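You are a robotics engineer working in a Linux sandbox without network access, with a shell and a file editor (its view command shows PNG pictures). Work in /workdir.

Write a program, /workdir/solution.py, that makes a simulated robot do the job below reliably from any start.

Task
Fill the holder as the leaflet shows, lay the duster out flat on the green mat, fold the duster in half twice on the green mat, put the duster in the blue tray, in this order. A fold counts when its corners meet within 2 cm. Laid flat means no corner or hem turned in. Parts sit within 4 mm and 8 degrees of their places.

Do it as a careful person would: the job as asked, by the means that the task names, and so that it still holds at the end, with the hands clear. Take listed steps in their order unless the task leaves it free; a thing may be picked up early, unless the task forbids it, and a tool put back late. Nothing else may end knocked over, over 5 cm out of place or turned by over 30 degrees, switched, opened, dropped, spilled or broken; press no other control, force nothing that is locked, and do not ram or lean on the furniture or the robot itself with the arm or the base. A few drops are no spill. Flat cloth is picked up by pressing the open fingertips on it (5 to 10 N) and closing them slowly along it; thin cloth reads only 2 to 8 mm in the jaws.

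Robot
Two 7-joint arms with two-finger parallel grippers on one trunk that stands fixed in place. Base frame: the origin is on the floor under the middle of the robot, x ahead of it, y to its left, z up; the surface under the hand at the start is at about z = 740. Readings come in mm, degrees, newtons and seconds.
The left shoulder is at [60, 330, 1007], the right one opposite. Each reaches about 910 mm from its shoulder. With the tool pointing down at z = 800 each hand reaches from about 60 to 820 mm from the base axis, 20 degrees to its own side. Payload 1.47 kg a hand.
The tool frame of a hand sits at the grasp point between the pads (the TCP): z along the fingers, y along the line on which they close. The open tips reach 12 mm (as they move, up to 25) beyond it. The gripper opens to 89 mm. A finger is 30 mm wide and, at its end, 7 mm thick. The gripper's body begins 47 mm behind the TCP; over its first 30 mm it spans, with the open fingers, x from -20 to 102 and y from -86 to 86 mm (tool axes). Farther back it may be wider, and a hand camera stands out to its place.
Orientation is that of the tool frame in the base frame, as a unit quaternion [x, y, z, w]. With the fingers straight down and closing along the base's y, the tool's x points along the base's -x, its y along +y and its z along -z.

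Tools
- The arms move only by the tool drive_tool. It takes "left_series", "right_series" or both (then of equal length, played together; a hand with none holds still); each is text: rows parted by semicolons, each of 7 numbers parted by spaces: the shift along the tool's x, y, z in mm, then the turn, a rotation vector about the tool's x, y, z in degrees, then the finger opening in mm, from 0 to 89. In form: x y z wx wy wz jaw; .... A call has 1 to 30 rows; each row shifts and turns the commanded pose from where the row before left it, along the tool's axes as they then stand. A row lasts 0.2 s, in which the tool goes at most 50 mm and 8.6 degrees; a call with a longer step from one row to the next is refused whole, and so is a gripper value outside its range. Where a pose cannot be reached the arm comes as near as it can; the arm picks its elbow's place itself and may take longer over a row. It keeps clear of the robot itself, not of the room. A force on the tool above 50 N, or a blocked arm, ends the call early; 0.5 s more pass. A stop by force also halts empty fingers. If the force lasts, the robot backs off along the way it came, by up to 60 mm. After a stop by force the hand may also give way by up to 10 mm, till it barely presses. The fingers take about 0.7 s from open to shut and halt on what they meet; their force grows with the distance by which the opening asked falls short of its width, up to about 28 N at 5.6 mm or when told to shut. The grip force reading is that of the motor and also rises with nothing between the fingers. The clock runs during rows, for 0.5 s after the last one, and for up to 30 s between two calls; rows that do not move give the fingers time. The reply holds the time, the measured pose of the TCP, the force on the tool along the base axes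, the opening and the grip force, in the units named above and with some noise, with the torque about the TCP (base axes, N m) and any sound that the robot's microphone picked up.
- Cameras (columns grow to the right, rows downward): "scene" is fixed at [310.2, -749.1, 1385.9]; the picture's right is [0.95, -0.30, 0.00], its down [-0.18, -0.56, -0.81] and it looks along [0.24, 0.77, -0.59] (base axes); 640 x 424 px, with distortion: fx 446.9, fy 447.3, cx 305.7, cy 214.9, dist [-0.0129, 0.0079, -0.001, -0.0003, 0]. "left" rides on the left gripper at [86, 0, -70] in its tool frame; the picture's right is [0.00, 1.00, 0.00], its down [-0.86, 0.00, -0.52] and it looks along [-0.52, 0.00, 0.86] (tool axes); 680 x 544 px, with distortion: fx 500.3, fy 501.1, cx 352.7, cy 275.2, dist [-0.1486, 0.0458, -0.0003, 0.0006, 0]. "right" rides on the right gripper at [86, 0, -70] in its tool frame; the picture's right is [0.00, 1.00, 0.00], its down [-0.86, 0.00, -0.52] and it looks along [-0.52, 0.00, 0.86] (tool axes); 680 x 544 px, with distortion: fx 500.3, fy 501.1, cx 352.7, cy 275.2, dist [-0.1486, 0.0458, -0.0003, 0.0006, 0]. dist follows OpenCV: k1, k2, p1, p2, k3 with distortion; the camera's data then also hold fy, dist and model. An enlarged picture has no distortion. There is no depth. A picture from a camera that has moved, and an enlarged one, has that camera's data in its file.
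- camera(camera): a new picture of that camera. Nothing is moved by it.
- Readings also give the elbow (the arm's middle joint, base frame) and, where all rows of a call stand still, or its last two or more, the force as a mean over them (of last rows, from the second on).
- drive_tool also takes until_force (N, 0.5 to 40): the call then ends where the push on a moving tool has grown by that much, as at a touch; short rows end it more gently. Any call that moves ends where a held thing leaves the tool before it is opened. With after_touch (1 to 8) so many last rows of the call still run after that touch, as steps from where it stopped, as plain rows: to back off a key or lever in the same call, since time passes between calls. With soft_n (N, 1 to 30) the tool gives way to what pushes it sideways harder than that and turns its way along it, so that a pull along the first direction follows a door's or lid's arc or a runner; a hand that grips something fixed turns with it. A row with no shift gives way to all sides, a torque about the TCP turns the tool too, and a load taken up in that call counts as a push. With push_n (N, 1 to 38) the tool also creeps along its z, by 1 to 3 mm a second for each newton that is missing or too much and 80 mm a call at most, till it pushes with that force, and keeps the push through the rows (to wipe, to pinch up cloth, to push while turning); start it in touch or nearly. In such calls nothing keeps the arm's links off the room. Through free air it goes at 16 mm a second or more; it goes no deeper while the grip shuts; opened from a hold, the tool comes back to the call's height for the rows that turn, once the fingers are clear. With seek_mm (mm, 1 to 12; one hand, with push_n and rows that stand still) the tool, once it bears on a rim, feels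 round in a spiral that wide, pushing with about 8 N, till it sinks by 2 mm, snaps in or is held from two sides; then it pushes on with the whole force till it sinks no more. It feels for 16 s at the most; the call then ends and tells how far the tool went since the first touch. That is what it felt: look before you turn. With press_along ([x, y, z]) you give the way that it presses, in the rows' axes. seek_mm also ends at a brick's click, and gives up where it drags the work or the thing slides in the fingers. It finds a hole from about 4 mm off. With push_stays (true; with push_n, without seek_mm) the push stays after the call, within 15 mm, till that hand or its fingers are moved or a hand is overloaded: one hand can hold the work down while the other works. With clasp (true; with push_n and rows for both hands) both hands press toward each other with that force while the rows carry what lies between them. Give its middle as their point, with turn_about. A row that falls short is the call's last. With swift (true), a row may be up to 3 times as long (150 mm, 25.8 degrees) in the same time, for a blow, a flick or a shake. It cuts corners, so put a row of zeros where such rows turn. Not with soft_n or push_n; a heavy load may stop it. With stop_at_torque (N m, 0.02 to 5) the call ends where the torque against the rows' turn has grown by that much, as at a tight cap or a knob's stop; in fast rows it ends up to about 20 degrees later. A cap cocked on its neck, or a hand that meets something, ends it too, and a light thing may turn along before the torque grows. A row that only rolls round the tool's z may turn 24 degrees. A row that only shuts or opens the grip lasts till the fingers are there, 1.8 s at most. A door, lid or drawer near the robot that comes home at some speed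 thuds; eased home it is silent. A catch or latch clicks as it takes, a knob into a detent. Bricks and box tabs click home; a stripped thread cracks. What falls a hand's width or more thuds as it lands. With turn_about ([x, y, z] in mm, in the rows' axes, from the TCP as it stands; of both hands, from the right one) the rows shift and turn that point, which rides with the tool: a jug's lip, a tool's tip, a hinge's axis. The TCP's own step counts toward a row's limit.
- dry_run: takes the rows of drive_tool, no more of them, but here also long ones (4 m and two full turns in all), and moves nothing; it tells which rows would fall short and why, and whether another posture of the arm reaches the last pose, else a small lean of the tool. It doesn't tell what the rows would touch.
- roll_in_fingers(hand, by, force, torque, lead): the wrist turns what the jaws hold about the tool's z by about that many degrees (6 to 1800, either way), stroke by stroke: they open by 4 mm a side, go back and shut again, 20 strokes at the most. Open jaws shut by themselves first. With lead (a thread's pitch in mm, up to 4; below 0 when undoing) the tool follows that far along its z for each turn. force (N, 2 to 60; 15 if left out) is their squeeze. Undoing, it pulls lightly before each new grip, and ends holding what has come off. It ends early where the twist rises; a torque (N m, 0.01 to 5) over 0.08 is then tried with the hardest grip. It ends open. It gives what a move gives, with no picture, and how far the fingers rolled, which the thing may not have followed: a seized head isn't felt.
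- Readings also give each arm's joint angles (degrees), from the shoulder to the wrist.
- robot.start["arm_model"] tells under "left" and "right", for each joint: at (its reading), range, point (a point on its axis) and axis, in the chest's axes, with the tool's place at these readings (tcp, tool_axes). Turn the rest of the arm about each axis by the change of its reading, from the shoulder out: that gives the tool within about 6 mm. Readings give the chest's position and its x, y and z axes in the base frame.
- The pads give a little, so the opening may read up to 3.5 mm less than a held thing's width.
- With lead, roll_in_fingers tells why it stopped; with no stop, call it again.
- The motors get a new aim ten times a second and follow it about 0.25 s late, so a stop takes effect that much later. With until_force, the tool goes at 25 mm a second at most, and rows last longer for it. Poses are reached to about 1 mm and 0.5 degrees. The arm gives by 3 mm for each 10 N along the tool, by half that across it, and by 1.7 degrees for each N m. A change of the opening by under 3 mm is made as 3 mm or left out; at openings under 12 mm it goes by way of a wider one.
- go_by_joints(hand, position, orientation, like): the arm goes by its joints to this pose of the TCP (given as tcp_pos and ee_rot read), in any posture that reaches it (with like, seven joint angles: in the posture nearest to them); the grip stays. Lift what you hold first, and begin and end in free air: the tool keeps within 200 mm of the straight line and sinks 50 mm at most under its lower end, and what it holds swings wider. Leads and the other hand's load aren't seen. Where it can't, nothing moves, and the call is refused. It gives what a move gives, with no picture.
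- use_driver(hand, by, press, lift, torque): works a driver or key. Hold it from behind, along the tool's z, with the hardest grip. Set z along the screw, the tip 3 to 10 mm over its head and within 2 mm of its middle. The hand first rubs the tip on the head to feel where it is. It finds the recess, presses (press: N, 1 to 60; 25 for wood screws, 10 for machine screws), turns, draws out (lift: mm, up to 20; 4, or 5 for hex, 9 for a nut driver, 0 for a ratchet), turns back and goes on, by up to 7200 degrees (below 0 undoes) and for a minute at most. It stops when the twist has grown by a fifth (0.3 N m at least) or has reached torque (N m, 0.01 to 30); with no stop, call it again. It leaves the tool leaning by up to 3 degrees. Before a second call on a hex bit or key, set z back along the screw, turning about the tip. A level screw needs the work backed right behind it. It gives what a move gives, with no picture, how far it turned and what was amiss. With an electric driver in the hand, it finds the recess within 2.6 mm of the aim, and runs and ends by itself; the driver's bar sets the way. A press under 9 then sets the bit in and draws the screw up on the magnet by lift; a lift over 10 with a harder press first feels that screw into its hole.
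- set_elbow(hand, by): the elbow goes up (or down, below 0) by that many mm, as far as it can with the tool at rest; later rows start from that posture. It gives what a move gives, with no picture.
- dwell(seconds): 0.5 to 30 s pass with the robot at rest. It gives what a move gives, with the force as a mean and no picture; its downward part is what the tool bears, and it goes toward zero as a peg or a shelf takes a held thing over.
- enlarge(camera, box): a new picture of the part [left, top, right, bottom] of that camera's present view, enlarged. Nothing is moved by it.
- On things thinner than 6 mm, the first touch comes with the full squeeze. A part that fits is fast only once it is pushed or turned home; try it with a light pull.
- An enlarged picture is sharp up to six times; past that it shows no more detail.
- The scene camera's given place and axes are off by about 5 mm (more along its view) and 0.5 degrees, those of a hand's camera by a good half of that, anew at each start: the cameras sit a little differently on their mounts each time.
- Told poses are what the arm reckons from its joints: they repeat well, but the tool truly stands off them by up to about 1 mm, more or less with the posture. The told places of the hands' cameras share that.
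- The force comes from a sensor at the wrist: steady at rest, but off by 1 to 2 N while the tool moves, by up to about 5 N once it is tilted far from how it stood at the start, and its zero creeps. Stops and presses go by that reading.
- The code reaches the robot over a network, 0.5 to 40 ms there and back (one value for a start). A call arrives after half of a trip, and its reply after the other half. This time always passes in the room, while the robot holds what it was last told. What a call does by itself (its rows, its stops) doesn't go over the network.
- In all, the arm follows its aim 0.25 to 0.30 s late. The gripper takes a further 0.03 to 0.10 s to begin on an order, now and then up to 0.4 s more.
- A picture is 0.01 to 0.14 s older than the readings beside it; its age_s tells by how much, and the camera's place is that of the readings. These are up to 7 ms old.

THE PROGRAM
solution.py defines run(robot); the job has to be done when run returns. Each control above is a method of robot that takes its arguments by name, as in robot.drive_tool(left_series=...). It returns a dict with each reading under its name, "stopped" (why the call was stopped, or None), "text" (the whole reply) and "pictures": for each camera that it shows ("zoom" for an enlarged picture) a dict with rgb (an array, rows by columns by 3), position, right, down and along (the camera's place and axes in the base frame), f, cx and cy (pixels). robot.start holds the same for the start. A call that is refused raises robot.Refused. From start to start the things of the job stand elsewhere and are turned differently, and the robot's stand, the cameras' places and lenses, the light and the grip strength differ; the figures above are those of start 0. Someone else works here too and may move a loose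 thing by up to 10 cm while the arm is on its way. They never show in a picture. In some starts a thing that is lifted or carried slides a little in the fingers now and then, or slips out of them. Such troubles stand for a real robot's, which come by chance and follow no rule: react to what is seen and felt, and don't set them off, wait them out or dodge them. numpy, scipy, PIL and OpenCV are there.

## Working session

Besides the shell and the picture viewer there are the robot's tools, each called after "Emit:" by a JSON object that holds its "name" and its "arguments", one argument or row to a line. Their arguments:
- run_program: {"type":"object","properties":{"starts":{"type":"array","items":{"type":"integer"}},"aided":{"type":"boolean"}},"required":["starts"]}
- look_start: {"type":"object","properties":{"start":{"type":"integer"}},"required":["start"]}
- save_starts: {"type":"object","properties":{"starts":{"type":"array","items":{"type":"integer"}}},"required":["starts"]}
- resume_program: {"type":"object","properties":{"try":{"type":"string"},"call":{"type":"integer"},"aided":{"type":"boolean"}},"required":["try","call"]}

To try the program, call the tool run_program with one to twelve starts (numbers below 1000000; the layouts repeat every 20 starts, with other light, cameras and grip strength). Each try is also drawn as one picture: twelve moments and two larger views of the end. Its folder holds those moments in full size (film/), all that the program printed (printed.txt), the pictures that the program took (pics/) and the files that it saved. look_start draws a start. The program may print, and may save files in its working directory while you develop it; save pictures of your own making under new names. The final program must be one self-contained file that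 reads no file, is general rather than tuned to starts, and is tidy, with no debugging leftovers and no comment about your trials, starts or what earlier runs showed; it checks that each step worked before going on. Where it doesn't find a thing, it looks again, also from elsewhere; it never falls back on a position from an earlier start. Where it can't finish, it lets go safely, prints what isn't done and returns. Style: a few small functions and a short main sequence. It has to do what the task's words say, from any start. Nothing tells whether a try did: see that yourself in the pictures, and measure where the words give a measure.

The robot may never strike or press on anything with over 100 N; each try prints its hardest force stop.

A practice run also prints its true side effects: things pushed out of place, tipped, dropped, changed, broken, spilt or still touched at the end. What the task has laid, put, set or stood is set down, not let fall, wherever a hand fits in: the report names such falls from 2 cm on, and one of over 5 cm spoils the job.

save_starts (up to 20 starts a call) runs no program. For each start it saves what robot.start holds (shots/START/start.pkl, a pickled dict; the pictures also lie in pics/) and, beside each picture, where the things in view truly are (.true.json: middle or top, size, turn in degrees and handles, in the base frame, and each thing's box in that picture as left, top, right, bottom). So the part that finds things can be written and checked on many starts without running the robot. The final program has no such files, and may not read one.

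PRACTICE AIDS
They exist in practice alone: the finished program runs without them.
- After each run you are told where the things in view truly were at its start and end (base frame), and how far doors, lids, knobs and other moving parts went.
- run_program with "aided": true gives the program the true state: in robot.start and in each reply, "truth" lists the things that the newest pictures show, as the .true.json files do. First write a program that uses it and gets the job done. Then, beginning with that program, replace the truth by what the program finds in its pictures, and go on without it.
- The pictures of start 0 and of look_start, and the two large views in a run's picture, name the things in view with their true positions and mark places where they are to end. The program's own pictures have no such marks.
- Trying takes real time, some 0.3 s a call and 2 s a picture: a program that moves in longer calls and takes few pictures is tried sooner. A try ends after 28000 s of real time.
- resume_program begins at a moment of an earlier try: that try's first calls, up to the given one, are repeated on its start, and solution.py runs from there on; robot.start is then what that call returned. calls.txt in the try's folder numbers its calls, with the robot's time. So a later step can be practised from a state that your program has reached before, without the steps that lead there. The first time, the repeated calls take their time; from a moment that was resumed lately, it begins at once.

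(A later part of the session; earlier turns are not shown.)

```bash
cd /workdir; cat src/5_cloth.py
```

```text
# ---------------------------------------------------------------- seeing the duster

DUSTER = 275
CLOTH_Z = 746.0
Corner = namedtuple("Corner", "tip inward angle sides")
Cloth = namedtuple("Cloth", "outline centre area corners frame whole")


def outline_corners(outline):
    """The pointed and the widest places of a closed outline that runs anticlockwise in steps of 1 mm."""
    before, after = np.roll(outline, 22, axis=0) - outline, np.roll(outline, -22, axis=0) - outline
    angles = (bearing(before) - bearing(after)) % 360
    places = list(np.flatnonzero((angles < 128) & (angles == ndimage.minimum_filter1d(angles, 41, mode="wrap"))))
    breadth = outline @ np.cross(longest_chord(outline), UP)
    places += [k for k in (np.argmin(breadth), np.argmax(breadth))
               if length(outline[places] - outline[k]).min(initial=99) > 40]
    corners = []
    for k in places:
        runs = [outline[(k + way * np.arange(4, 400)) % len(outline)] - outline[k] for way in (1, -1)]
        sides = [run[max((n for n in range(20, len(run), 6)
                          if np.abs(np.cross(run[:n], unit(run[n]))[:, 2]).max() < 3 + n / 30), default=15)] for run in runs]
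        inward = bearing(runs[0][30]) + (bearing(runs[1][30]) - bearing(runs[0][30])) % 360 / 2
        corners.append(Corner(outline[k], inward, angles[k], np.array(sides)))
    return corners


def longest_chord(outline):
    chords = (outline[::5] - outline[::5, None]).reshape(-1, 3)
    return chords[np.argmax(length(chords))]


def frame_of(outline):
    """Where the four edges of a roughly rectangular outline meet: far left, near left, near right, far right."""
    box = cv2.boxPoints(cv2.minAreaRect(outline[:, :2].astype(np.float32)))
    frame = np.c_[box, outline[:4, 2]]
    frame = frame[np.argsort(bearing(frame - frame.mean(axis=0)))]
    frame = np.roll(frame, -np.argmin(unit(edges_of(frame))[:, 0]), axis=0)
    for _ in range(3):
        normals = np.cross(unit(edges_of(frame)), UP)[:, :2]
        for k, corner in enumerate(frame):
            distances = length(outline - corner)
            nearby = outline[distances < distances.min() + 55, :2]
            both = normals[[k - 1, k]]
            corner[:2] = np.linalg.lstsq(both, (nearby @ both.T).max(axis=0), rcond=None)[0]
    return frame


def edges_of(frame):
    return np.roll(frame, -1, axis=0) - frame


def see_cloth(picture, table):
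    """The duster's outline on the table as one picture shows it, or None."""
    points = grid(picture.on_level(picture.eye + picture.axes[2], CLOTH_Z), 450, 1)
    pixels = picture.pixels(points)
    shown = picture.clear.copy()
    holder = [corners_of(table.holder._replace(size=np.add(HOLDER_SIZE, 6))) - depth * UP for depth in (0, 28)]
    solids = [np.vstack(holder)] + [np.vstack([table.hole(part) + ring(UP, 12) * (part.radius + 6) + level * UP
                                               for level in (0, part.height - 12)]) for part in PARTS]
    for solid in solids:
        cv2.fillConvexPoly(shown, cv2.convexHull(picture.pixels(solid).astype(np.int32)), 0)
    mask = ndimage.binary_opening(sample(picture.colours["yellow"] * shown, pixels) > 0.5)
    contours, _ = cv2.findContours(mask.T.astype(np.uint8), cv2.RETR_EXTERNAL, cv2.CHAIN_APPROX_NONE)
    contour = max(contours, key=cv2.contourArea, default=None)
    if contour is None or cv2.contourArea(contour) < 2500:
        return None
    cells = tuple(contour[::1 if cv2.contourArea(contour, True) > 0 else -1, 0].T)
    hidden = ndimage.binary_dilation(sample(picture.clear, pixels) < 0.5, iterations=3, border_value=1)[cells]
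    rim = ndimage.gaussian_filter1d(points[cells], 1.2, axis=0, mode="wrap")
    along = np.r_[0, np.cumsum(length(np.diff(rim, axis=0)))]
    outline = np.stack([np.interp(np.arange(along[-1]), along, column) for column in rim.T], axis=1)
    corners = [corner for corner in outline_corners(outline)
               if length(rim[hidden] - corner.tip).min(initial=99) > 12 and corner.tip[0] > table.near_edge() + 6]
    moments = cv2.moments(contour)
    centre = points[0, 0] + [moments["m10"] / moments["m00"], moments["m01"] / moments["m00"], 0]
    return Cloth(outline, centre, moments["m00"], corners, frame_of(outline), hidden.sum() < 10)


def look_at_cloth(arms, table):
    """Look down on the whole duster, from as many places as it takes."""
    arms.untwist()
    if table.duster is None:
        table.duster = np.median([*table.heap, table.mat.centre], axis=0)
    elsewhere = iter(table.mat.centre + [x, y, 0] for x, y in product((0, -150, 200), (0, 280, -280)))
    for height in (470,) + (560,) * 8:
        aim = table.duster
        hand = "left" if aim[1] > 0 else "right"
        eye = at_height(aim, TABLE_Z + height) - [0.12 * height, 0, 0]
        arms.travel_alone(hand, view_pose(hand, eye), jaw=OPEN, settle=1)
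        cloth = see_cloth(arms.look(hand), table)
        table.duster = cloth.centre if cloth else next(elsewhere)
        if cloth and (cloth.whole or height > 500 and length(aim - cloth.centre) < 15):
            return cloth
    raise Unfinished("the duster was not found")


def exact_frame(arms, table, cloth):
    """The duster's frame, seen from over its left and its right end with the camera turned about, so that errors cancel."""
    hand, frames = "left" if cloth.centre[1] > 0 else "right", {}
    for side in (SIDE[hand], -SIDE[hand]):
        eye = at_height(cloth.centre, TABLE_Z + 450) + [0, 70 * side, 0]
        arms.travel_alone(hand, view_pose(hand, eye, -90 * side), jaw=OPEN, settle=1)
        frames[side] = (see_cloth(arms.look(hand), table) or cloth).frame
    frame = (frames[1] + frames[-1]) / 2
    frame[:, 1] = [*frames[1][:2, 1], *frames[-1][2:, 1]]
    return frame


def dents(cloth):
    """How much is missing from the outline at each corner of its frame."""
    return length(cloth.outline - cloth.frame[:, None]).min(axis=1)


def openness(cloth):
    """The share of the duster that shows from above."""
    return cloth.area / DUSTER ** 2


def hem_spots(cloth):
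    """The four corners of the frame and the middles of its four edges."""
    return np.vstack([cloth.frame, cloth.frame + edges_of(cloth.frame) / 2])


def shear(cloth, edges):
    """The angle by which two opposite edges are off square to the line between their middles."""
    across, along = np.subtract(*edges_of(cloth.frame)[edges]), np.subtract(*hem_spots(cloth)[4:][edges])
    return (bearing(across) - bearing(along)) % 180 - 90


def flaws(cloth):
    """How much of a spread duster seems to be turned in at each of its hem spots."""
    middles, edges = hem_spots(cloth)[4:], edges_of(cloth.frame)
    hems = cloth.outline[np.argmin(length(cloth.outline - middles[:, None]), axis=1)]
    short = DUSTER - length(edges)
    narrow = DUSTER - length(hems - np.roll(hems, 2, axis=0))
    hollow = ((middles - hems) * np.cross(unit(edges), UP)).sum(axis=1)
    return np.r_[np.max([dents(cloth), short - 8, np.roll(short, 1) - 8], axis=0), np.maximum(narrow - 8, hollow - 4)]


def misfit(cloth, size):
    """By how much the outline is farther from a full rectangle of a size than corners that meet would leave it."""
    over = np.sort(length(edges_of(cloth.frame))) - np.repeat(size, 2)
    return max(over.max() - 12, -over.min() - 14, dents(cloth).max() - 12, 100 * (0.86 - cloth.area / np.prod(size)))


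def lies_alike(before, after):
    """Whether the duster has kept its shape."""
    sides = [np.sort(length(edges_of(cloth.frame))) for cloth in (before, after)]
    return np.abs(sides[1] - sides[0]).max() < 12 and dents(after).max() < dents(before).max() + 5


# ---------------------------------------------------------------- handling the duster

BITE, AJAR, NUDGE = 36, 16, 30
PRESS = 6.5
LEANS = [(lean, 0) for lean in (0, -12, 12, -24, 24, -36, 36)]
TILTS = sorted(product((0, -15, 15, -35, 35), repeat=2), key=lambda tilt: np.hypot(*tilt))

# A pinch starts at a pose with the fingers a bite apart, and drifts by a shift while they close.
Pinch = namedtuple("Pinch", "cost pose bite drift press", defaults=(0 * UP, PRESS))


def fingertips(pose):
    return pose[:3] + tool_axes(pose)[:, 2] * tip_reach(0)


def tip_pose(place, *angles):
    """The pose with the shut fingertips over a place and their lowest corner at its height."""
    return pose_with([0, 0, tip_reach(0)], place + UP * (np.abs(tool_axes(angles)[2, :2]) @ [15, 7]), *angles)


def easy_pose(hand, place, yaw, obstacles, tilts=TILTS, jaw=BITE):
    """The cost and the pose of the most upright way to bring the fingertips to a place and shut them there."""
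    best = (np.inf, None)
    for tilt in tilts:
        pose = tip_pose(place, yaw, *tilt)
        cost = 0.7 * np.hypot(*tilt) + strain(hand, pose)
        if cost < best[0]:
            best = cheapest([best, (cost + max(crowding(pose, width, obstacles) for width in {0, jaw / 2, jaw}), pose)])
    return best


def walled(obstacles, place, partner):
    """The obstacles and a wall that keeps a hand at a place clear of the other hand at its own."""
    toward = unit(partner - place)
    wall = grid(np.zeros(3), 160, 16).reshape(-1, 3) @ [np.cross(toward, UP), UP, toward]
    return np.vstack([obstacles, wall + (place + partner) / 2 - 10 * toward + 170 * UP])


def turn_cost(hand, poses):
    """A cost for a hand that would have to turn the long way round between poses."""
    yaws = [easy_yaw(hand, pose) + wrap(pose[3] - easy_yaw(hand, pose)) for pose in poses]
    return 200 * (np.abs(np.diff(yaws)) > 180).sum()


def holding(arms, hands):
    """Those of the hands that have cloth between their fingers."""
    return [hand for hand in hands if arms.jaws[hand] == 0 and arms.opening(hand) > 0.9]


def span(arms):
    return fingertips(arms.pose("left")) - fingertips(arms.pose("right"))


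def parted(poses, by):
    """The poses of the hands, a distance farther apart."""
    middle = np.mean([fingertips(pose) for pose in poses.values()], axis=0)
    return {hand: shifted(pose, unit(at_height(fingertips(pose) - middle, 0)) * by / 2) for hand, pose in poses.items()}


def poses_of(arms, hands, rise=0):
    return {hand: shifted(arms.pose(hand), rise * UP) for hand in hands}


def way_out(hand, pose):
    """The poses over a pose and beside that, through which a hand comes and goes while the other one is near."""
    high = shifted(pose, max(0, 900 - pose[2]) * UP)
    return [high, shifted(high, [min(0, 560 - high[0]), 110 * SIDE[hand], 0])]


def approach(arms, pinches, above):
    """Bring the hands over their pinches; tell whether they got there."""
    overs = {hand: shifted(pinch.pose, above * UP) for hand, pinch in pinches.items()}
    arms.jaws.update({hand: pinch.bite for hand, pinch in pinches.items()})
    if len(overs) == 1:
        return arms.travel_alone(*overs.popitem(), height=900)
    ways = {hand: way_out(hand, pose) for hand, pose in overs.items()}
    if (hands_meet({hand: np.linspace(way[1], way[0], 6) for hand, way in ways.items()}, arms.jaws)
            or not arms.travel({hand: way[1] for hand, way in ways.items()}, 900)):
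        return False
    arrived = arms.move({hand: [way[0], overs[hand]] for hand, way in ways.items()})
    if not arrived:
        arms.move(ways)
    return arrived


def slide_fingers(arms, drifts, jaw=0, **options):
    """Bring the fingers slowly to an opening with their tips at one height, while each hand drifts by its shift."""
    count = int(max(abs(arms.opening(hand) - jaw) for hand in drifts) / 4.4) or 1
    rows = {}
    for hand, drift in drifts.items():
        widths = np.linspace(arms.opening(hand), jaw, count + 1)
        x, y, z = drift @ tool_axes(arms.pose(hand)) / count
        rows[hand] = [[x, y, z + tip_reach(a) - tip_reach(b), 0, 0, 0, b] for a, b in zip(widths, widths[1:])]
        rows[hand].append([0] * 6 + [jaw])
        arms.jaws[hand] = jaw
    arms.drive(rows, **options)


def rub_fingers(arms, pinches, jaw=0):
    """Slide the fingers while they press on the cloth."""
    press = min(pinch.press for pinch in pinches.values())
    arms.drive({hand: [[0] * 6 + [arms.jaws[hand]]] * 4 for hand in pinches}, push_n=press)
    slide_fingers(arms, {hand: pinch.drift for hand, pinch in pinches.items()}, jaw, push_n=press)


def touch_down(arms, pinches):
    arms.move({hand: [shifted(pinch.pose, 14 * UP), shifted(pinch.pose, -22 * UP)]
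               for hand, pinch in pinches.items()}, speed=25, until_force=3)


def pinch_once(arms, pinches, wider=0):
    arms.jaws.update({hand: pinch.bite + wider for hand, pinch in pinches.items()})
    touch_down(arms, pinches)
    rub_fingers(arms, pinches)
    arms.shift(pinches, 18 * UP, speed=60)


def pinch_up(arms, pinches):
    """Pinch the cloth, with a wider bite for a hand that misses; tell whether every hand holds some."""
    for wider in (0, 12):
        empty = {hand: pinch for hand, pinch in pinches.items() if not holding(arms, [hand])}
        if empty:
            pinch_once(arms, empty, wider)
    return len(holding(arms, pinches)) == len(pinches)


def withdraw(arms, hands):
    arms.move({hand: way_out(hand, arms.pose(hand)) for hand in hands}, speed=180)


def release(arms, hands, onward=0 * UP):
    """Open the fingers, brush what they held over by a shift, and withdraw."""
    arms.grip(hands, 26, steps=2)
    arms.shift(hands, onward + 6 * UP, speed=80)
    withdraw(arms, hands)


def take_cloth(arms, pinches):
    """Pinch the cloth with every hand, or else leave it as it lay; tell whether it is held."""
    held = pinch_up(arms, pinches)
    if not held:
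        release(arms, pinches)
    return held


# ---------------------------------------------------------------- laying the duster flat

def plan_place(table, width=DUSTER):
    """The cost and the middle of a free place for the duster, as much on the mat as can be."""
    size = (DUSTER, width)
    cover = box_points([(-side / 2, side / 2) for side in (*size, 0)], 15)
    shifts = grid(np.zeros(3), 90, 5).reshape(-1, 3)
    places = table.mat.centre + shifts
    holder, tray = (outside(flat, places[:, None] + cover).min(axis=1) for flat in (table.holder, table.tray))
    off_mat = np.maximum(np.abs(shifts[:, :2]) - np.subtract(MAT_SIZE, size) / 2 + 8, 0)
    cost = (0.2 * length(shifts) + off_mat.sum(axis=1) + 4 * np.maximum(off_mat[:, 0] - 12, 0)
            + 0.5 * np.maximum(65 - holder, 0) + 6 * np.maximum(14 - holder, 0)
            + 0.5 * np.maximum(40 + (DUSTER - width) / 3 - tray, 0) + 4 * np.maximum(16 - tray, 0))
    return cost.min(), at_height(places[np.argmin(cost)], CLOTH_Z)


def laying_place(table, width=DUSTER):
    return plan_place(table, width)[1]


def plan_nudge(table, name, quarter):
    """What the duster's place would cost with the tray or the holder pushed a little by one side, and how to push."""
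    flat, after = getattr(table, name), copy(table)
    way = heading(flat.yaw + 90 * quarter)
    setattr(after, name, flat._replace(centre=flat.centre + NUDGE * way))
    bounds = Flat(table.mat.centre + [20, 0, 0], 0, (420, 780))
< truncated lines 323-471 >
...d: pinch._replace(press=2.5) if deep else pinch for hand, pinch in pinches.items()}):
        return True
    table.duster, table.trailed = laying_place(table), way * heading(0)
    swing_abreast(arms, np.array([min(table.duster[0], 460), table.duster[1], CLOTH_Z + DUSTER + 15]), turn)
    if len(holding(arms, SIDE)) == 2:
        arms.move(parted(poses_of(arms, SIDE), 1.35 * DUSTER - length(span(arms))), speed=10, until_force=2)
        arms.move(parted(poses_of(arms, SIDE), -5))
    if len(holding(arms, SIDE)) == 2:
        arms.move(plan_landing(table, {hand: arms.pose(hand)[3] for hand in SIDE}, way, length(span(arms))), speed=120)
    if not salvage(arms, table):
        release(arms, SIDE, 20 * table.trailed)
    return True


def realness(table, cloth, corner):
    """How likely a pointed place is one of the duster's own corners; those that trailed last hung lowest, and are."""
    behind = (cloth.outline @ table.trailed).min() - corner.tip @ table.trailed
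    shape = np.interp(corner.angle, (70, 85, 100, 115), (0.85, 0.7, 0.6, 0.25))
    return max(shape, length(table.trailed) * ramp(behind, -110, -40) * ramp(corner.angle, 180, 110))


def promise(table, cloth, a, b):
    """How likely two pointed places are neighbouring corners of the duster."""
    apart = length(a.tip - b.tip)
    hem = max((a.sides @ unit(b.tip - a.tip)).max(), (b.sides @ unit(a.tip - b.tip)).max())
    beyond = (cloth.outline - a.tip) @ np.cross(unit(b.tip - a.tip), UP)
    diagonal = ramp(apart / length(longest_chord(cloth.outline)), 0.88, 0.96)
    return (realness(table, cloth, a) * realness(table, cloth, b) * (1 - 0.85 * diagonal)
            * np.interp(apart / DUSTER, (0.4, 0.5, 0.9, 1.06, 1.15), (0, 0.45, 1, 1, 0))
            * (1 - 0.15 * unit(a.tip + b.tip - 2 * cloth.centre)[0] * (openness(cloth) > 0.75))
            * (0.6 + 0.4 * min(hem / apart, 1)) * (1 - 0.7 * ramp(min(beyond.max(), -beyond.min()), 15, 50)))


def open_out(arms, table, cloth, chance, doubled):
    """One go at opening the duster, by two likely corners or else by one.

    If it has lain doubled for some goes, it is pinched lightly and farther in, to take its upper layer alone.
    """
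    pairs = [(promise(table, cloth, *pair) * chance.uniform(0.8, 1), pair) for pair in combinations(cloth.corners, 2)]
    pairs = [pair for score, pair in sorted(pairs, key=lambda choice: -choice[0]) if score > 0.1]
    corners = sorted(cloth.corners, key=lambda corner: -realness(table, cloth, corner) * chance.uniform(0.7, 1)
                     * length(corner.tip - cloth.centre))
    if not (doubled < 4 and any(spread(arms, table, cloth, pair, doubled > 1) for pair in pairs)
            or any(drag_out(arms, table, corner) for corner in corners)):
        raise Unfinished("the duster lies where no hand can take it")


def plan_wipe(table, cloth, hand, spot, reach):
    """The cost, the hand, its first and last pose and the other hand's pose for a wipe out to a spot on the hem."""
    obstacles, outward, helper = table.obstacles(), unit(spot - cloth.centre), other(hand)
    start, options = spot - reach * outward, []
    pin = cloth.centre + [-55 * outward[0], SIDE[helper] * (110 - 70 * abs(outward[1])), 0]
    for beyond, turn in product((2, -10), range(45, 360, 90)):
        cost, last = easy_pose(hand, spot + beyond * outward, bearing(outward) + turn, obstacles, jaw=AJAR)
        first = shifted(last, -(reach + beyond) * outward)
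        cost += 200 * (min(clearance(pose, AJAR, obstacles) for pose in np.linspace(first, last, 3)) < 4)
        options.append((cost + 3 * (2 - beyond) + turn_cost(hand, [first, last])
                        + crowding(first, AJAR, pin + np.outer(range(0, 300, 20), UP)), first, last))
    cost, first, last = cheapest(options)
    crowd = np.vstack([obstacles] + [gripper_points(shifted(first, gap * unit(pin - start)), AJAR) for gap in (0, 25)])
    pinning, hold = cheapest(easy_pose(helper, pin, yaw * SIDE[helper], crowd, jaw=AJAR) for yaw in (90, 180, 270))
    gap = min(arm_gap(hand, start, pin), arm_gap(helper, pin, start))
    return cost + pinning + 2 * max(0, 170 - gap), hand, first, last, hold


def wipe(arms, table, cloth, spot, flaw):
    """Hold the duster down with one hand, and skim outward over it with the other to turn a flap back out.

    A finger on which the hem has caught backs out of it.
    """
    reach = min(2 * flaw + 45, length(spot - cloth.centre) - 50)
    cost, hand, first, last, hold = cheapest(plan_wipe(table, cloth, hand, spot, reach) for hand in SIDE)
    if cost < 200 and approach(arms, {hand: Pinch(0, first, AJAR), other(hand): Pinch(0, hold, AJAR)}, 12):
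        arms.move({hand: first, other(hand): shifted(hold, -8 * UP)}, speed=25, until_force=3)
        arms.press_down(other(hand), 10, 3, push_stays=True)
        before = arms.force(hand)
        arms.move({hand: [first, last]}, speed=60)
        if length((arms.force(hand) - before)[:2]) > 1.5:
            arms.shift([hand], 25 * unit((first - last)[:3]) + 6 * UP, speed=60)
        else:
            arms.press_down(hand, 6, 3)
        arms.shift(SIDE, 100 * UP)
        withdraw(arms, SIDE)


def lies_clear(table, cloth):
    """Whether the duster lies on the mat, as far as there is room, and not on the tray."""
    room = outside(table.mat, corners_of(Flat(laying_place(table), 0, (DUSTER, DUSTER)))).max()
    off_mat = np.quantile(outside(table.mat, cloth.outline), 0.9)
    return off_mat < max(room, 0) + 12 and outside(table.tray, cloth.outline).min() > -4


def smooth(arms, table, allowed):
    """Wipe out what is turned in round an open duster; give how it then lies."""
    wiped = np.zeros(8, bool)
    while True:
        cloth = look_at_cloth(arms, table)
        flaw = flaws(cloth) * ~wiped
        if openness(cloth) < 0.84 or flaw.max() <= allowed or not lies_clear(table, cloth):
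            return cloth
        wipe(arms, table, cloth, hem_spots(cloth)[np.argmax(flaw)], flaw.max())
        wiped[np.argmax(flaw)] = True


def lay_flat(arms, table, chance):
    """Spread the duster on the mat till it lies with no corner or hem turned in; give how it lies."""
    doubled = 0
    for count in range(20):
        if count % 3 == 0:
            fill_holder(arms, table)
            make_room(arms, table)
        allowed = 8 + 3 * ramp(count, 5, 12)
        cloth = smooth(arms, table, allowed)
        square = openness(cloth) > 0.9 and abs(shear(cloth, [0, 2])) < allowed - 4.7
        if square and flaws(cloth).max() <= allowed and lies_clear(table, cloth):
            return cloth
        doubled = (doubled % 4 + 1) * (0.42 < openness(cloth) < 0.56)
        open_out(arms, table, cloth, chance, doubled)
    raise Unfinished("the duster would not lie flat")


# ---------------------------------------------------------------- folding the duster and putting it away

# A fold is gripped an inset from the middles of two edges, with the fingers closing along these edges.
Fold = namedtuple("Fold", "edges insets bite thickness")
FOLDS = (Fold([0, 2], [16, 16], 38, 3), Fold([1, 3], [20, 16], 46, 9))
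TUNE = dict(gain=1, wide=70, pre=1, lift=9)


def plan_fold(table, ends, skew, how, goal):
    """The cost, the grasps at both ends of a line, the turn that brings them abreast, and their tip before the table."""
    obstacles, plans = table.obstacles(), [(np.inf, {}, 0, 0)]
    brink, line = np.array([table.near_edge() - 45, goal[1], 830]), bearing(ends[0] - ends[1])
    for first, flip, counterflip in product(SIDE, (0, 180), (0, 180)):
        turn = wrap(90 * SIDE[first] - line)
        for lean in range(0, 40, 3) if abs(turn) < 125 else ():
            grasps = {first: tip_pose(ends[0], line + skew + flip, lean if flip else -lean, 0),
                      other(first): tip_pose(ends[1], line + skew + counterflip, -lean if counterflip else lean, 0)}
            if clearance(grasps["left"], how.bite, gripper_points(grasps["right"], how.bite)) < 15:
                continue
            for tip in (0, 15, 30):
                stages = [grasps, carried(grasps, brink, turn, tip), carried(grasps, goal, turn)]
                cost = sum(max(strain(hand, stage[hand]) + crowding(stage[hand], how.bite, obstacles) for stage in stages)
                           + turn_cost(hand, [stage[hand] for stage in stages]) for hand in SIDE)
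                plans.append((cost + lean + tip / 2, grasps, turn, tip))
    return cheapest(plans)


def tip_over(arms, hands, onward):
    """Open the leading finger, so that the pinched ridge lies down onward, and withdraw."""
    rows = {}
    for hand in hands:
        step = onward * (32 - arms.opening(hand)) / 8 @ tool_axes(arms.pose(hand))
        rows[hand] = [[*step, 0, 0, 0, width] for width in np.linspace(arms.opening(hand), 32, 5)[1:]]
    arms.drive(rows)
    arms.shift(hands, onward * 6 + 8 * UP, speed=50, jaw=32)
    withdraw(arms, hands)


def raise_ridge(arms, table, hems, crease):
    """Push up a ridge across the middle of a halved duster, near enough to the fold for both layers to follow."""
    place, obstacles = crease + 50 * unit(hems - crease), table.obstacles()
    cost, pose, hand = cheapest((*easy_pose(hand, place, bearing(crease - hems) + flip, obstacles, LEANS, TUNE['wide']), hand)
                                for hand, flip in product(SIDE, (0, 180)))
    pinches = {hand: Pinch(cost, pose, TUNE['wide'])}
    if approach(arms, pinches, 30):
        touch_down(arms, pinches)
        rub_fingers(arms, pinches, 16)
        arms.shift([hand], 6 * UP, speed=80)
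        for jaw in (7, 0) if TUNE['pre'] else ():
            if arms.opening(hand) > 7.5:
                arms.grip([hand], jaw)
                log('SAY', 'pinch', 'pre', arms.opening(hand))
        arms.grip([hand], 24)
        arms.shift([hand], 45 * UP, speed=80)


def squeeze_ridge(arms, hand, jaw):
    """Bring the fingers to an opening on the ridge, again while its top stays wedged between them."""
    arms.grip([hand], 14, steps=3)
    for _ in range(3):
        arms.grip([hand], jaw)
        log('SAY', 'pinch', hand[0], arms.opening(hand))
        if arms.opening(hand) < 7.5:
            return True
        arms.grip([hand], 14)
    arms.grip([hand], jaw)


def take_ridge(arms, pinches):
    """Take the ridge firmly at the fold and lightly at the hems, or else leave it; tell whether it is held.

    A hard squeeze at the hems would drive the inner layer out of the outer one.
    """
    hems, crease = pinches
    touch_down(arms, pinches)
    arms.drive({hand: [[0] * 6 + [arms.jaws[hand]]] * 4 for hand in pinches}, push_n=4)
    arms.shift(pinches, TUNE['lift'] * UP)
    squeeze_ridge(arms, crease, 0)
    squeeze_ridge(arms, hems, 7)
    held = arms.move(parted(poses_of(arms, SIDE, 18), -3), speed=60) and bool(holding(arms, [crease]))
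    if not held:
        release(arms, pinches)
    return held


def fold(arms, table, cloth, how):
    """Lift the duster by both ends of its middle line, and lay it down halved, with the fold at the far side.

    It hangs in front of the table first and is dragged in over the edge, so that no corner gets tucked under.
    """
    cloth = cloth._replace(frame=exact_frame(arms, table, cloth))
    ends, hanging = hem_spots(cloth)[4:][how.edges], (DUSTER - how.bite) / 2
    line = ends[0] - ends[1]
    place = np.array([table.mat.centre[0] - 78, laying_place(table, length(line))[1], CLOTH_Z])
    goal = place + [hanging - DUSTER / 4, 0, how.thickness]
    skew = np.clip(shear(cloth, how.edges), -3, 3)
    cost, grasps, turn, tip = plan_fold(table, ends + np.outer(np.multiply(how.insets, [-1, 1]), unit(line)), skew, how, goal)
    pinches = {hand: Pinch(cost, pose, how.bite) for hand, pose in grasps.items()}
    if how is FOLDS[1]:
        raise_ridge(arms, table, *ends)
    if cost < 230 and approach(arms, pinches, 45) and (take_ridge if how is FOLDS[1] else take_cloth)(arms, pinches):
        table.duster, brink = place, goal[0] - table.near_edge()
        way = [carried(poses_of(arms, SIDE), goal + [-back, 0, up], turn, tip * back / (brink + 45))
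               for back, up in ((brink + 45, hanging - 40), (brink, hanging - 40), (40, 25), (0, 0))]
        swing_abreast(arms, goal + [-brink - 45, 0, hanging + 35], turn, tip)
        if not arms.state["stopped"]:
            arms.move({hand: [poses[hand] for poses in way] for hand in SIDE}, speed=90)
        if arms.state["stopped"]:
            arms.grip(SIDE, 0)
        table.crossing = fingertips(arms.pose(list(grasps)[1]))
        if not salvage(arms, table):
            tip_over(arms, SIDE, heading(0))


def plan_tow(table, cloth, hand, flip):
    """The cost, the hand, its grasp on the corner where the folds cross, the path into the tray and the way that it ends."""
    obstacles, corner = table.obstacles(), cloth.frame[np.argmin(length(cloth.frame - table.crossing))]
    outward, journey = unit(corner - cloth.centre), at_height(table.tray.centre - cloth.centre, 0)
    onward = max(heading(table.tray.yaw + np.arange(45, 360, 90)), key=lambda way: way @ (journey + 150 * outward))
    goal = at_height(table.tray.centre, CLOTH_Z + 9) + 70 * onward + 4 * unit(journey)
    grasp = tip_pose(corner - 13 * outward, bearing(outward) + flip, 0, 0)
    turn, place, path = wrap(bearing(onward) - bearing(outward)), corner - 34 * outward + 28 * UP, []
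    if outside(table.tray, cloth.centre) > 0:
        for share in (0.33, 0.66, 0.9):
            place = place + abs(turn) / 4.5 * heading(bearing(outward) + (share - 0.16) * turn)
            path.append(tip_pose(place, grasp[3] + share * turn, 0, 0))
        path += [tip_pose(goal + 38 * UP + 22 * unit(journey) - back * onward, grasp[3] + turn, 0, 0) for back in (200, 130)]
    path += [tip_pose(goal + beyond, grasp[3] + turn, 0, 0) for beyond in (14 * UP + 22 * unit(journey), 8 * UP, 0)]
    cost = max(strain(hand, pose) + crowding(pose, BITE, obstacles[obstacles[:, 2] > HOLDER_Z - 4]) for pose in path)
    cost += strain(hand, grasp) + crowding(grasp, 42, obstacles) + turn_cost(hand, [grasp, *path])
    return cost, hand, Pinch(cost, grasp, 42, -21 * outward), path, onward


def put_away(arms, table, cloth):
    """Take the folded duster by the corner where all its layers join, and tow it into the tray."""
    if not look_at_tray(arms, table):
        raise Unfinished("the blue tray was not found")
    cost, hand, nip, path, onward = cheapest(plan_tow(table, cloth, *how) for how in product(SIDE, (-90, 90)))
    if cost < 150 and approach(arms, {hand: nip}, 30):
        arms.shift([other(hand)], [0, -SIDE[hand] * np.clip(-SIDE[hand] * path[-1][1] - 130, 0, 200), 0])
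        pinch_once(arms, {hand: nip})
        if holding(arms, [hand]):
            arms.move({hand: path}, speed=70)
            table.crossing = fingertips(arms.pose(hand))
            table.duster = table.crossing - 60 * onward
        tip_over(arms, [hand], onward)
        look_at_tray(arms, table)
```

```bash
cd /workdir; cat src/6_main.py; cat src/p.py; cat build.sh; cat s2.sh; cat f2.sh
```

```text
# ---------------------------------------------------------------- the job

STEPS = ["fill the holder", "lay the duster flat", "fold it once", "fold it twice", "put it in the tray"]


def in_tray(table, cloth):
    return outside(table.tray, cloth.outline).max() < 2


def fold_checked(arms, table, cloth, how, slack):
    """Fold the duster, again if it was not picked up; give how it lies, or None if its corners do not meet."""
    size = np.array([DUSTER / 2, DUSTER * round(2 * openness(cloth)) / 2])
    for _ in range(3):
        before = cloth
        fold(arms, table, cloth, how)
        cloth = look_at_cloth(arms, table)
        if not lies_alike(before, cloth):
            break
    return cloth if misfit(cloth, size) < slack and lies_clear(table, cloth) else None


def put_away_checked(arms, table, cloth, slack):
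    """Bring the duster into the tray, again if it fell short; tell whether it lies there still folded."""
    for _ in range(4):
        put_away(arms, table, cloth)
        cloth = look_at_cloth(arms, table)
        if misfit(cloth, (DUSTER / 2, DUSTER / 2)) > slack:
            break
        if in_tray(table, cloth):
            return True
    return False


def attempt(arms, table, chance, slack, done):
    """Go through the steps in their order, noting each that has worked, till one has not."""
    fill_holder(arms, table)
    done[:] = STEPS[:1]
    cloth = lay_flat(arms, table, chance)
    done[:] = STEPS[:2]
    for how in FOLDS:
        cloth = fold_checked(arms, table, cloth, how, slack)
        if cloth is None:
            return
        done.append(STEPS[len(done)])
    if put_away_checked(arms, table, cloth, slack):
        done[:] = STEPS if holder_is_full(arms, table) else []


def stand_clear(arms):
    """Set down whatever is still held, and take the hands out of the way."""
    for hand in holding(arms, SIDE):
        arms.shift([hand], (TABLE_Z - arms.pose(hand)[2]) * UP, speed=25, until_force=3)
        arms.grip([hand], arms.opening(hand) + 20)
    arms.travel({hand: arms.rest_pose(hand) for hand in SIDE})


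def run(robot):
    arms, table, chance, done = Arms(robot), Table(), np.random.default_rng(0), []
    reason = "the duster's corners would not stay together"
    try:
        for slack in (0, 0, 2, 4, 8, 20):
            if done != STEPS:
                attempt(arms, table, chance, slack, done)
    except (Unfinished, robot.Refused) as trouble:
        reason = trouble
    with suppress(robot.Refused):
        stand_clear(arms)
    print("All done." if done == STEPS else f"Not done ({reason}): {', '.join(STEPS[len(done):])}.")
def run(robot):
    Dev.limit = LIMIT
    try:
        if RESUME: arms, table = resumed(robot); Dev.inner = np.array([1, 0, 0, 1], bool)
        else:
            arms, table = Arms(Spy(robot)), Table(); fill_holder(arms, table); log('HOLDER DONE')
        chance = np.random.default_rng(0)
        while True:
            if not RESUME: TUNE.update(pre=int(RNG.integers(2)), lift=int(RNG.choice([6, 12])))
            else: TUNE.update(SET)
            if RESUME == 2: cloth = see(arms, table)
            else: cloth = fold_checked(arms, table, see(arms, table) if RESUME else lay_flat(arms, table, chance), FOLDS[0], 2)
            if cloth is None or RESUME == 3:
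                if RESUME: break
                continue
            log('SAY', 'pinch', [int(10 * TUNE['gain'])] + list(TUNE.values())[1:]); Dev.limit = 1e9
            fold(arms, table, cloth, FOLDS[1]); cloth = see(arms, table)
            if gap() < 60: corner_shots(arms, table, cloth)
            if gap() < (60 if RESUME else 24) and TOW:
                for _ in range(2):
                    put_away(arms, table, cloth); cloth = see(arms, table); log('SAY', 'pinch in', int(outside(table.tray, cloth.outline).max()), (cloth.centre - table.tray.centre)[:2].astype(int))
                    if gap() > 60: break
                    corner_shots(arms, table, cloth)
                    if in_tray(table, cloth): break
            Dev.limit = LIMIT
            if RESUME or time.time() - Dev.t0 > LIMIT - 350: break
    except Exception:
        import traceback; log(traceback.format_exc()[-500:])
    log('DONE')
RESUME, LIMIT, TOW, SET = 0, 2600, True, dict()
#!/bin/bash
cd /workdir; cat src/[1-9]_*.py src/dev.py src/${1:-x}.py > solution.py && python3 -c "import solution" && date
#!/bin/bash
cd /workdir; python3 sm.py $1 -q | sed -E 's/ own\[.*//; s/ #[0-9]+ p/ p/; s/!SAY Not done \(dev time.*/T/' | tr '\n' ' ' | sed -E 's/== /\n/g; s/pokes ([0-9]+) seats ([0-9]+) ups ([0-9]+) stops ([0-9]+) notes [0-9]+; end/H\1,\2,\3,\4/g; s/ f\[[^]]*\]//g; s/>fold_first/\n  F1/g; s/>fold_second/\n  F2/g; s/>put_away/\n  PUT/g; s/(\]\]) [0-9]+ p[0-9]+ d\[[^]]*\] e\[[^]]*\] GAP ?[0-9]* ?\[\[[^>s]*\]\]/\1/g; s/>//g; s/GAP [0-9]+ \[\[[^ ]*\]\]//g; s/!SAY //g; s/Traceback.*dev time/T/'
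#!/bin/bash
cd /workdir; for d in runs/$1_*; do echo -n "${d#runs/}"; grep -E "SAY|Error|STOP|Unfin|ACT (fold_second|put)|SEEN" $d/log.txt | awk '/SEEN/{ if(a){ match($0,/dents [^ ]* edges [^ ]*/); print substr($0,RSTART,RLENGTH)}; a=0; next} /ACT/{a=1; if($5=="put_away")print "@  PUT"; next} {$1=$2=$3="";print}' | sed -E 's/ *SAY (pinch )?//; s/^\(([0-9]+ [0-9]+ )/@(\1/; s/STACK //; s/dents /d/; s/edges /e/; s/; the commanded.*//; s/stopped in row//' | cut -c1-100 | tr '\n' ' ' | tr '@' '\n'; echo; done
```

```bash
cd /workdir; sed -n 320,475p src/5_cloth.py
```

```text
    way = heading(flat.yaw + 90 * quarter)
    setattr(after, name, flat._replace(centre=flat.centre + NUDGE * way))
    bounds = Flat(table.mat.centre + [20, 0, 0], 0, (420, 780))
    if outside(bounds, corners_of(getattr(after, name))).max() > 0:
        return np.inf, name, way, None, None
    place = at_height(flat.centre - way * (flat.size[quarter % 2] / 2 + 28), TABLE_Z + 10)
    obstacles, jaw = table.obstacles(), min(70, flat.size[1 - quarter % 2] - 22)
    obstacles[obstacles[:, 2] > HOLDER_Z + 5] -= 15 * way
    cost, pose, hand = cheapest((*easy_pose(hand, place, bearing(way) + flip, obstacles, LEANS[:3], jaw), hand)
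                                for hand, flip in product(SIDE, (0, 180)))
    return plan_place(after)[0] + max(0, cost - 60), name, way, hand, Pinch(cost, pose, jaw)


def make_room(arms, table):
    """Where the tray or the holder leaves too little of the mat for the duster, slide it aside by a little."""
    look_at_tray(arms, table)
    before, _ = plan_place(table)
    if before > 60 and not table.nudged:
        after, name, way, hand, push = cheapest(plan_nudge(table, *how) for how in product(("tray", "holder"), range(4)))
        if after < before - 25 and approach(arms, {hand: push}, 40):
            if arms.move({hand: push.pose}, speed=25, until_force=4):
                arms.shift([hand], (NUDGE + 13) * way, speed=20, until_force=12)
            arms.shift([hand], -15 * way, speed=60)
            withdraw(arms, [hand])
            table.nudged = True
            look_at_tray(arms, table)
            fill_holder(arms, table)


def corner_pinches(hand, corner, point, line, obstacles):
    """The ways to pinch a corner at a point, into a pleat that runs about along a line."""
    for flip, turn in product((0, 180), (0, -25, 25, -50, 50)):
        cost, pose = easy_pose(hand, point, line + flip + turn, obstacles, LEANS)
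        across = tool_axes(pose)[:, 1]
        yield Pinch(cost + abs(turn) / 2, pose, BITE, 0.45 * BITE * across * (across @ heading(corner.inward)))


def trail_path(table, hand, pose):
    """The cost and the poses of a way to lift the duster with one hand and trail it across the mat."""
    obstacles, place, side = table.obstacles(), laying_place(table), SIDE[hand]
    way = [at_height(fingertips(pose), 940)]
    way += [place + [x, 50 + side * y, z] for x, y, z in ((-20, -170, 360), (-35, 150, 35), (-35, 175, 10))]
    costs, path = zip(*(easy_pose(hand, point, side * 90, obstacles) for point in way))
    return max(costs), [shifted(pose, max(0, 900 - pose[2]) * UP), *path]


def trail_across(arms, table, hand):
    arms.move({hand: trail_path(table, hand, arms.pose(hand))[1]}, speed=140)
    release(arms, [hand], 20 * heading(SIDE[hand] * 90))
    table.duster, table.trailed = laying_place(table), heading(SIDE[hand] * 90)


def drag_out(arms, table, corner):
    """Lift the duster by one corner and trail it across the mat; tell whether that was tried."""
    obstacles, inward = table.obstacles(), heading(corner.inward)
    _, hand, pinch = cheapest((pinch.cost + depth - 15 * SIDE[hand], hand, pinch) for hand, depth in product(SIDE, (12, 30, 50))
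                              for pinch in corner_pinches(hand, corner, corner.tip + depth * inward, corner.inward, obstacles))
    if pinch.cost > 100 or not approach(arms, {hand: pinch}, 45):
        return False
    if take_cloth(arms, {hand: pinch}):
        trail_across(arms, table, hand)
    return True


def salvage(arms, table):
    """If the duster hangs from a hand where it should lie, trail it onto the mat; tell whether it did."""
    for hand in holding(arms, SIDE):
        if fingertips(arms.pose(hand))[2] > CLOTH_Z + 40:
            release(arms, [other(hand)])
            arms.travel({other(hand): arms.rest_pose(other(hand))})
            trail_across(arms, table, hand)
            return True
    return False


def abreast(table, yaws, middle, width, jaw=BITE):
    """The cost and the poses of the hands side by side, with their fingertips a width apart."""
    obstacles = table.obstacles()
    places = {hand: middle + [0, side * width / 2, 0] for hand, side in SIDE.items()}
    plans = {hand: easy_pose(hand, place, yaws[hand], walled(obstacles, place, places[other(hand)]), jaw=jaw)
             for hand, place in places.items()}
    return sum(plan[0] for plan in plans.values()), {hand: plan[1] for hand, plan in plans.items()}


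def arm_gap(hand, place, partner):
    """How near the arm that reaches for a place passes by the other hand."""
    return length(np.linspace(shoulder(hand), place, 30)[:-6, :2] - partner[:2]).min()


def plan_spread(table, cloth, pair, deep):
    """The cost, the pinches, the turn that brings the hands abreast and the way to trail, for a left and a right corner.

    An open duster is trailed so that it turns over: what the pinches have bent under then lies on top.
    """
    line = unit(pair[0].tip - pair[1].tip)
    points = {hand: corner.tip + (34 if deep and corner.angle > 68 else 8) * heading(corner.inward) - 9 * side * line
              for (hand, side), corner in zip(SIDE.items(), pair)}
    turn = wrap(90 - bearing(points["left"] - points["right"]))
    way = np.sign((cloth.centre - pair[0].tip) @ np.cross(line, UP)) if openness(cloth) > 0.62 else 1
    if abs(turn) > 100:
        return np.inf, None, turn, way
    obstacles, place = table.obstacles(), laying_place(table)
    cost, pinches = abs(turn) / 4 + 25 * (way < 0), {}
    for (hand, side), corner in zip(SIDE.items(), pair):
        options, crowd = [], walled(obstacles, points[hand], points[other(hand)])
        for pinch in corner_pinches(hand, corner, points[hand], bearing(line), crowd):
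            landing = place + np.array([way, side, 0]) * (DUSTER / 2 - 20)
            putting, end = easy_pose(hand, landing, pinch.pose[3] + turn, obstacles)
            options.append((pinch.cost + min(putting, 60) + strain(hand, end) + turn_cost(hand, [pinch.pose, end]), pinch))
        least, pinches[hand] = cheapest(options)
        cost += least + 2 * max(0, 170 - arm_gap(hand, points[hand], points[other(hand)])) + 200 * (pinches[hand].cost > 110)
    return cost, pinches, turn, way


def carried(poses, middle, turn, tip=0):
    """The poses of both hands, turned and tipped forward as one, with the middle of their fingertips at a place."""
    start = np.mean([fingertips(pose) for pose in poses.values()], axis=0)
    rotation = Rotation.from_euler("zy", [turn, tip], degrees=True).as_matrix()
    return {hand: pose_of(middle + rotation @ (pose[:3] - start), rotation @ tool_axes(pose)) for hand, pose in poses.items()}


def swing_abreast(arms, middle, turn, tip=0):
    """Lift both hands and carry them to a place, turning them as one."""
    lifted = poses_of(arms, SIDE, 130)
    start = np.mean([fingertips(pose) for pose in lifted.values()], axis=0)
    way = [carried(lifted, start + share * (middle - start), share * turn, share * tip) for share in np.linspace(0, 1, 7)]
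    arms.move({hand: [poses[hand] for poses in way] for hand in SIDE}, speed=140, settle=1)


def plan_landing(table, yaws, way, width):
    """The paths on which the hands, a width apart, trail the hanging duster onto its place."""
    excess = max(0, width - DUSTER + 20)
    place, obstacles, plans = laying_place(table) + [0, excess / 2, 0], table.obstacles(), [(np.inf, None, 0)]
    for back, aside in product((0, 12, 25, 50, 90, 140), (0, -15, 15, -40, 40, -80, 80)):
        cost = 3 * back + 1.5 * abs(aside)
        if cost < cheapest(plans)[0]:
            putting, ends = abreast(table, yaws, place + [way * (DUSTER / 2 - 0.4 * excess - back), aside, 4], width, 26)
            gap = min(clearance(shifted(end, [way * ahead, 0, up]), 26, obstacles[obstacles[:, 2] > HOLDER_Z + 5])
                      for end in ends.values() for ahead, up in ((-60, 22), (-20, 0), (20, 6), (20, 50)))
            plans.append((cost + putting + 100 * max(0, 3 - gap), ends, aside))
    _, ends, aside = cheapest(plans)
    starts = abreast(table, yaws, place + [-way * (DUSTER / 2 + 35), aside, DUSTER + 5], width, 0)[1]
    return {hand: [starts[hand], shifted(starts[hand], [way * 25, 0, -45]),
                   shifted(ends[hand], [-way * 60, 0, 22]), shifted(ends[hand], [-way * 20, 0, 0])] for hand in SIDE}


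def spread(arms, table, cloth, pair, deep):
    """Lift the duster by two places, straighten it between them and trail it onto the mat; tell whether that was tried."""
    cost, pinches, turn, way = cheapest(plan_spread(table, cloth, order, deep) for order in (pair, pair[::-1]))
    if cost > 260 or not approach(arms, pinches, 45):
        return False
    if not take_cloth(arms, {hand: pinch._replace(press=2.5) if deep else pinch for hand, pinch in pinches.items()}):
        return True
    table.duster, table.trailed = laying_place(table), way * heading(0)
    swing_abreast(arms, np.array([min(table.duster[0], 460), table.duster[1], CLOTH_Z + DUSTER + 15]), turn)
    if len(holding(arms, SIDE)) == 2:
```

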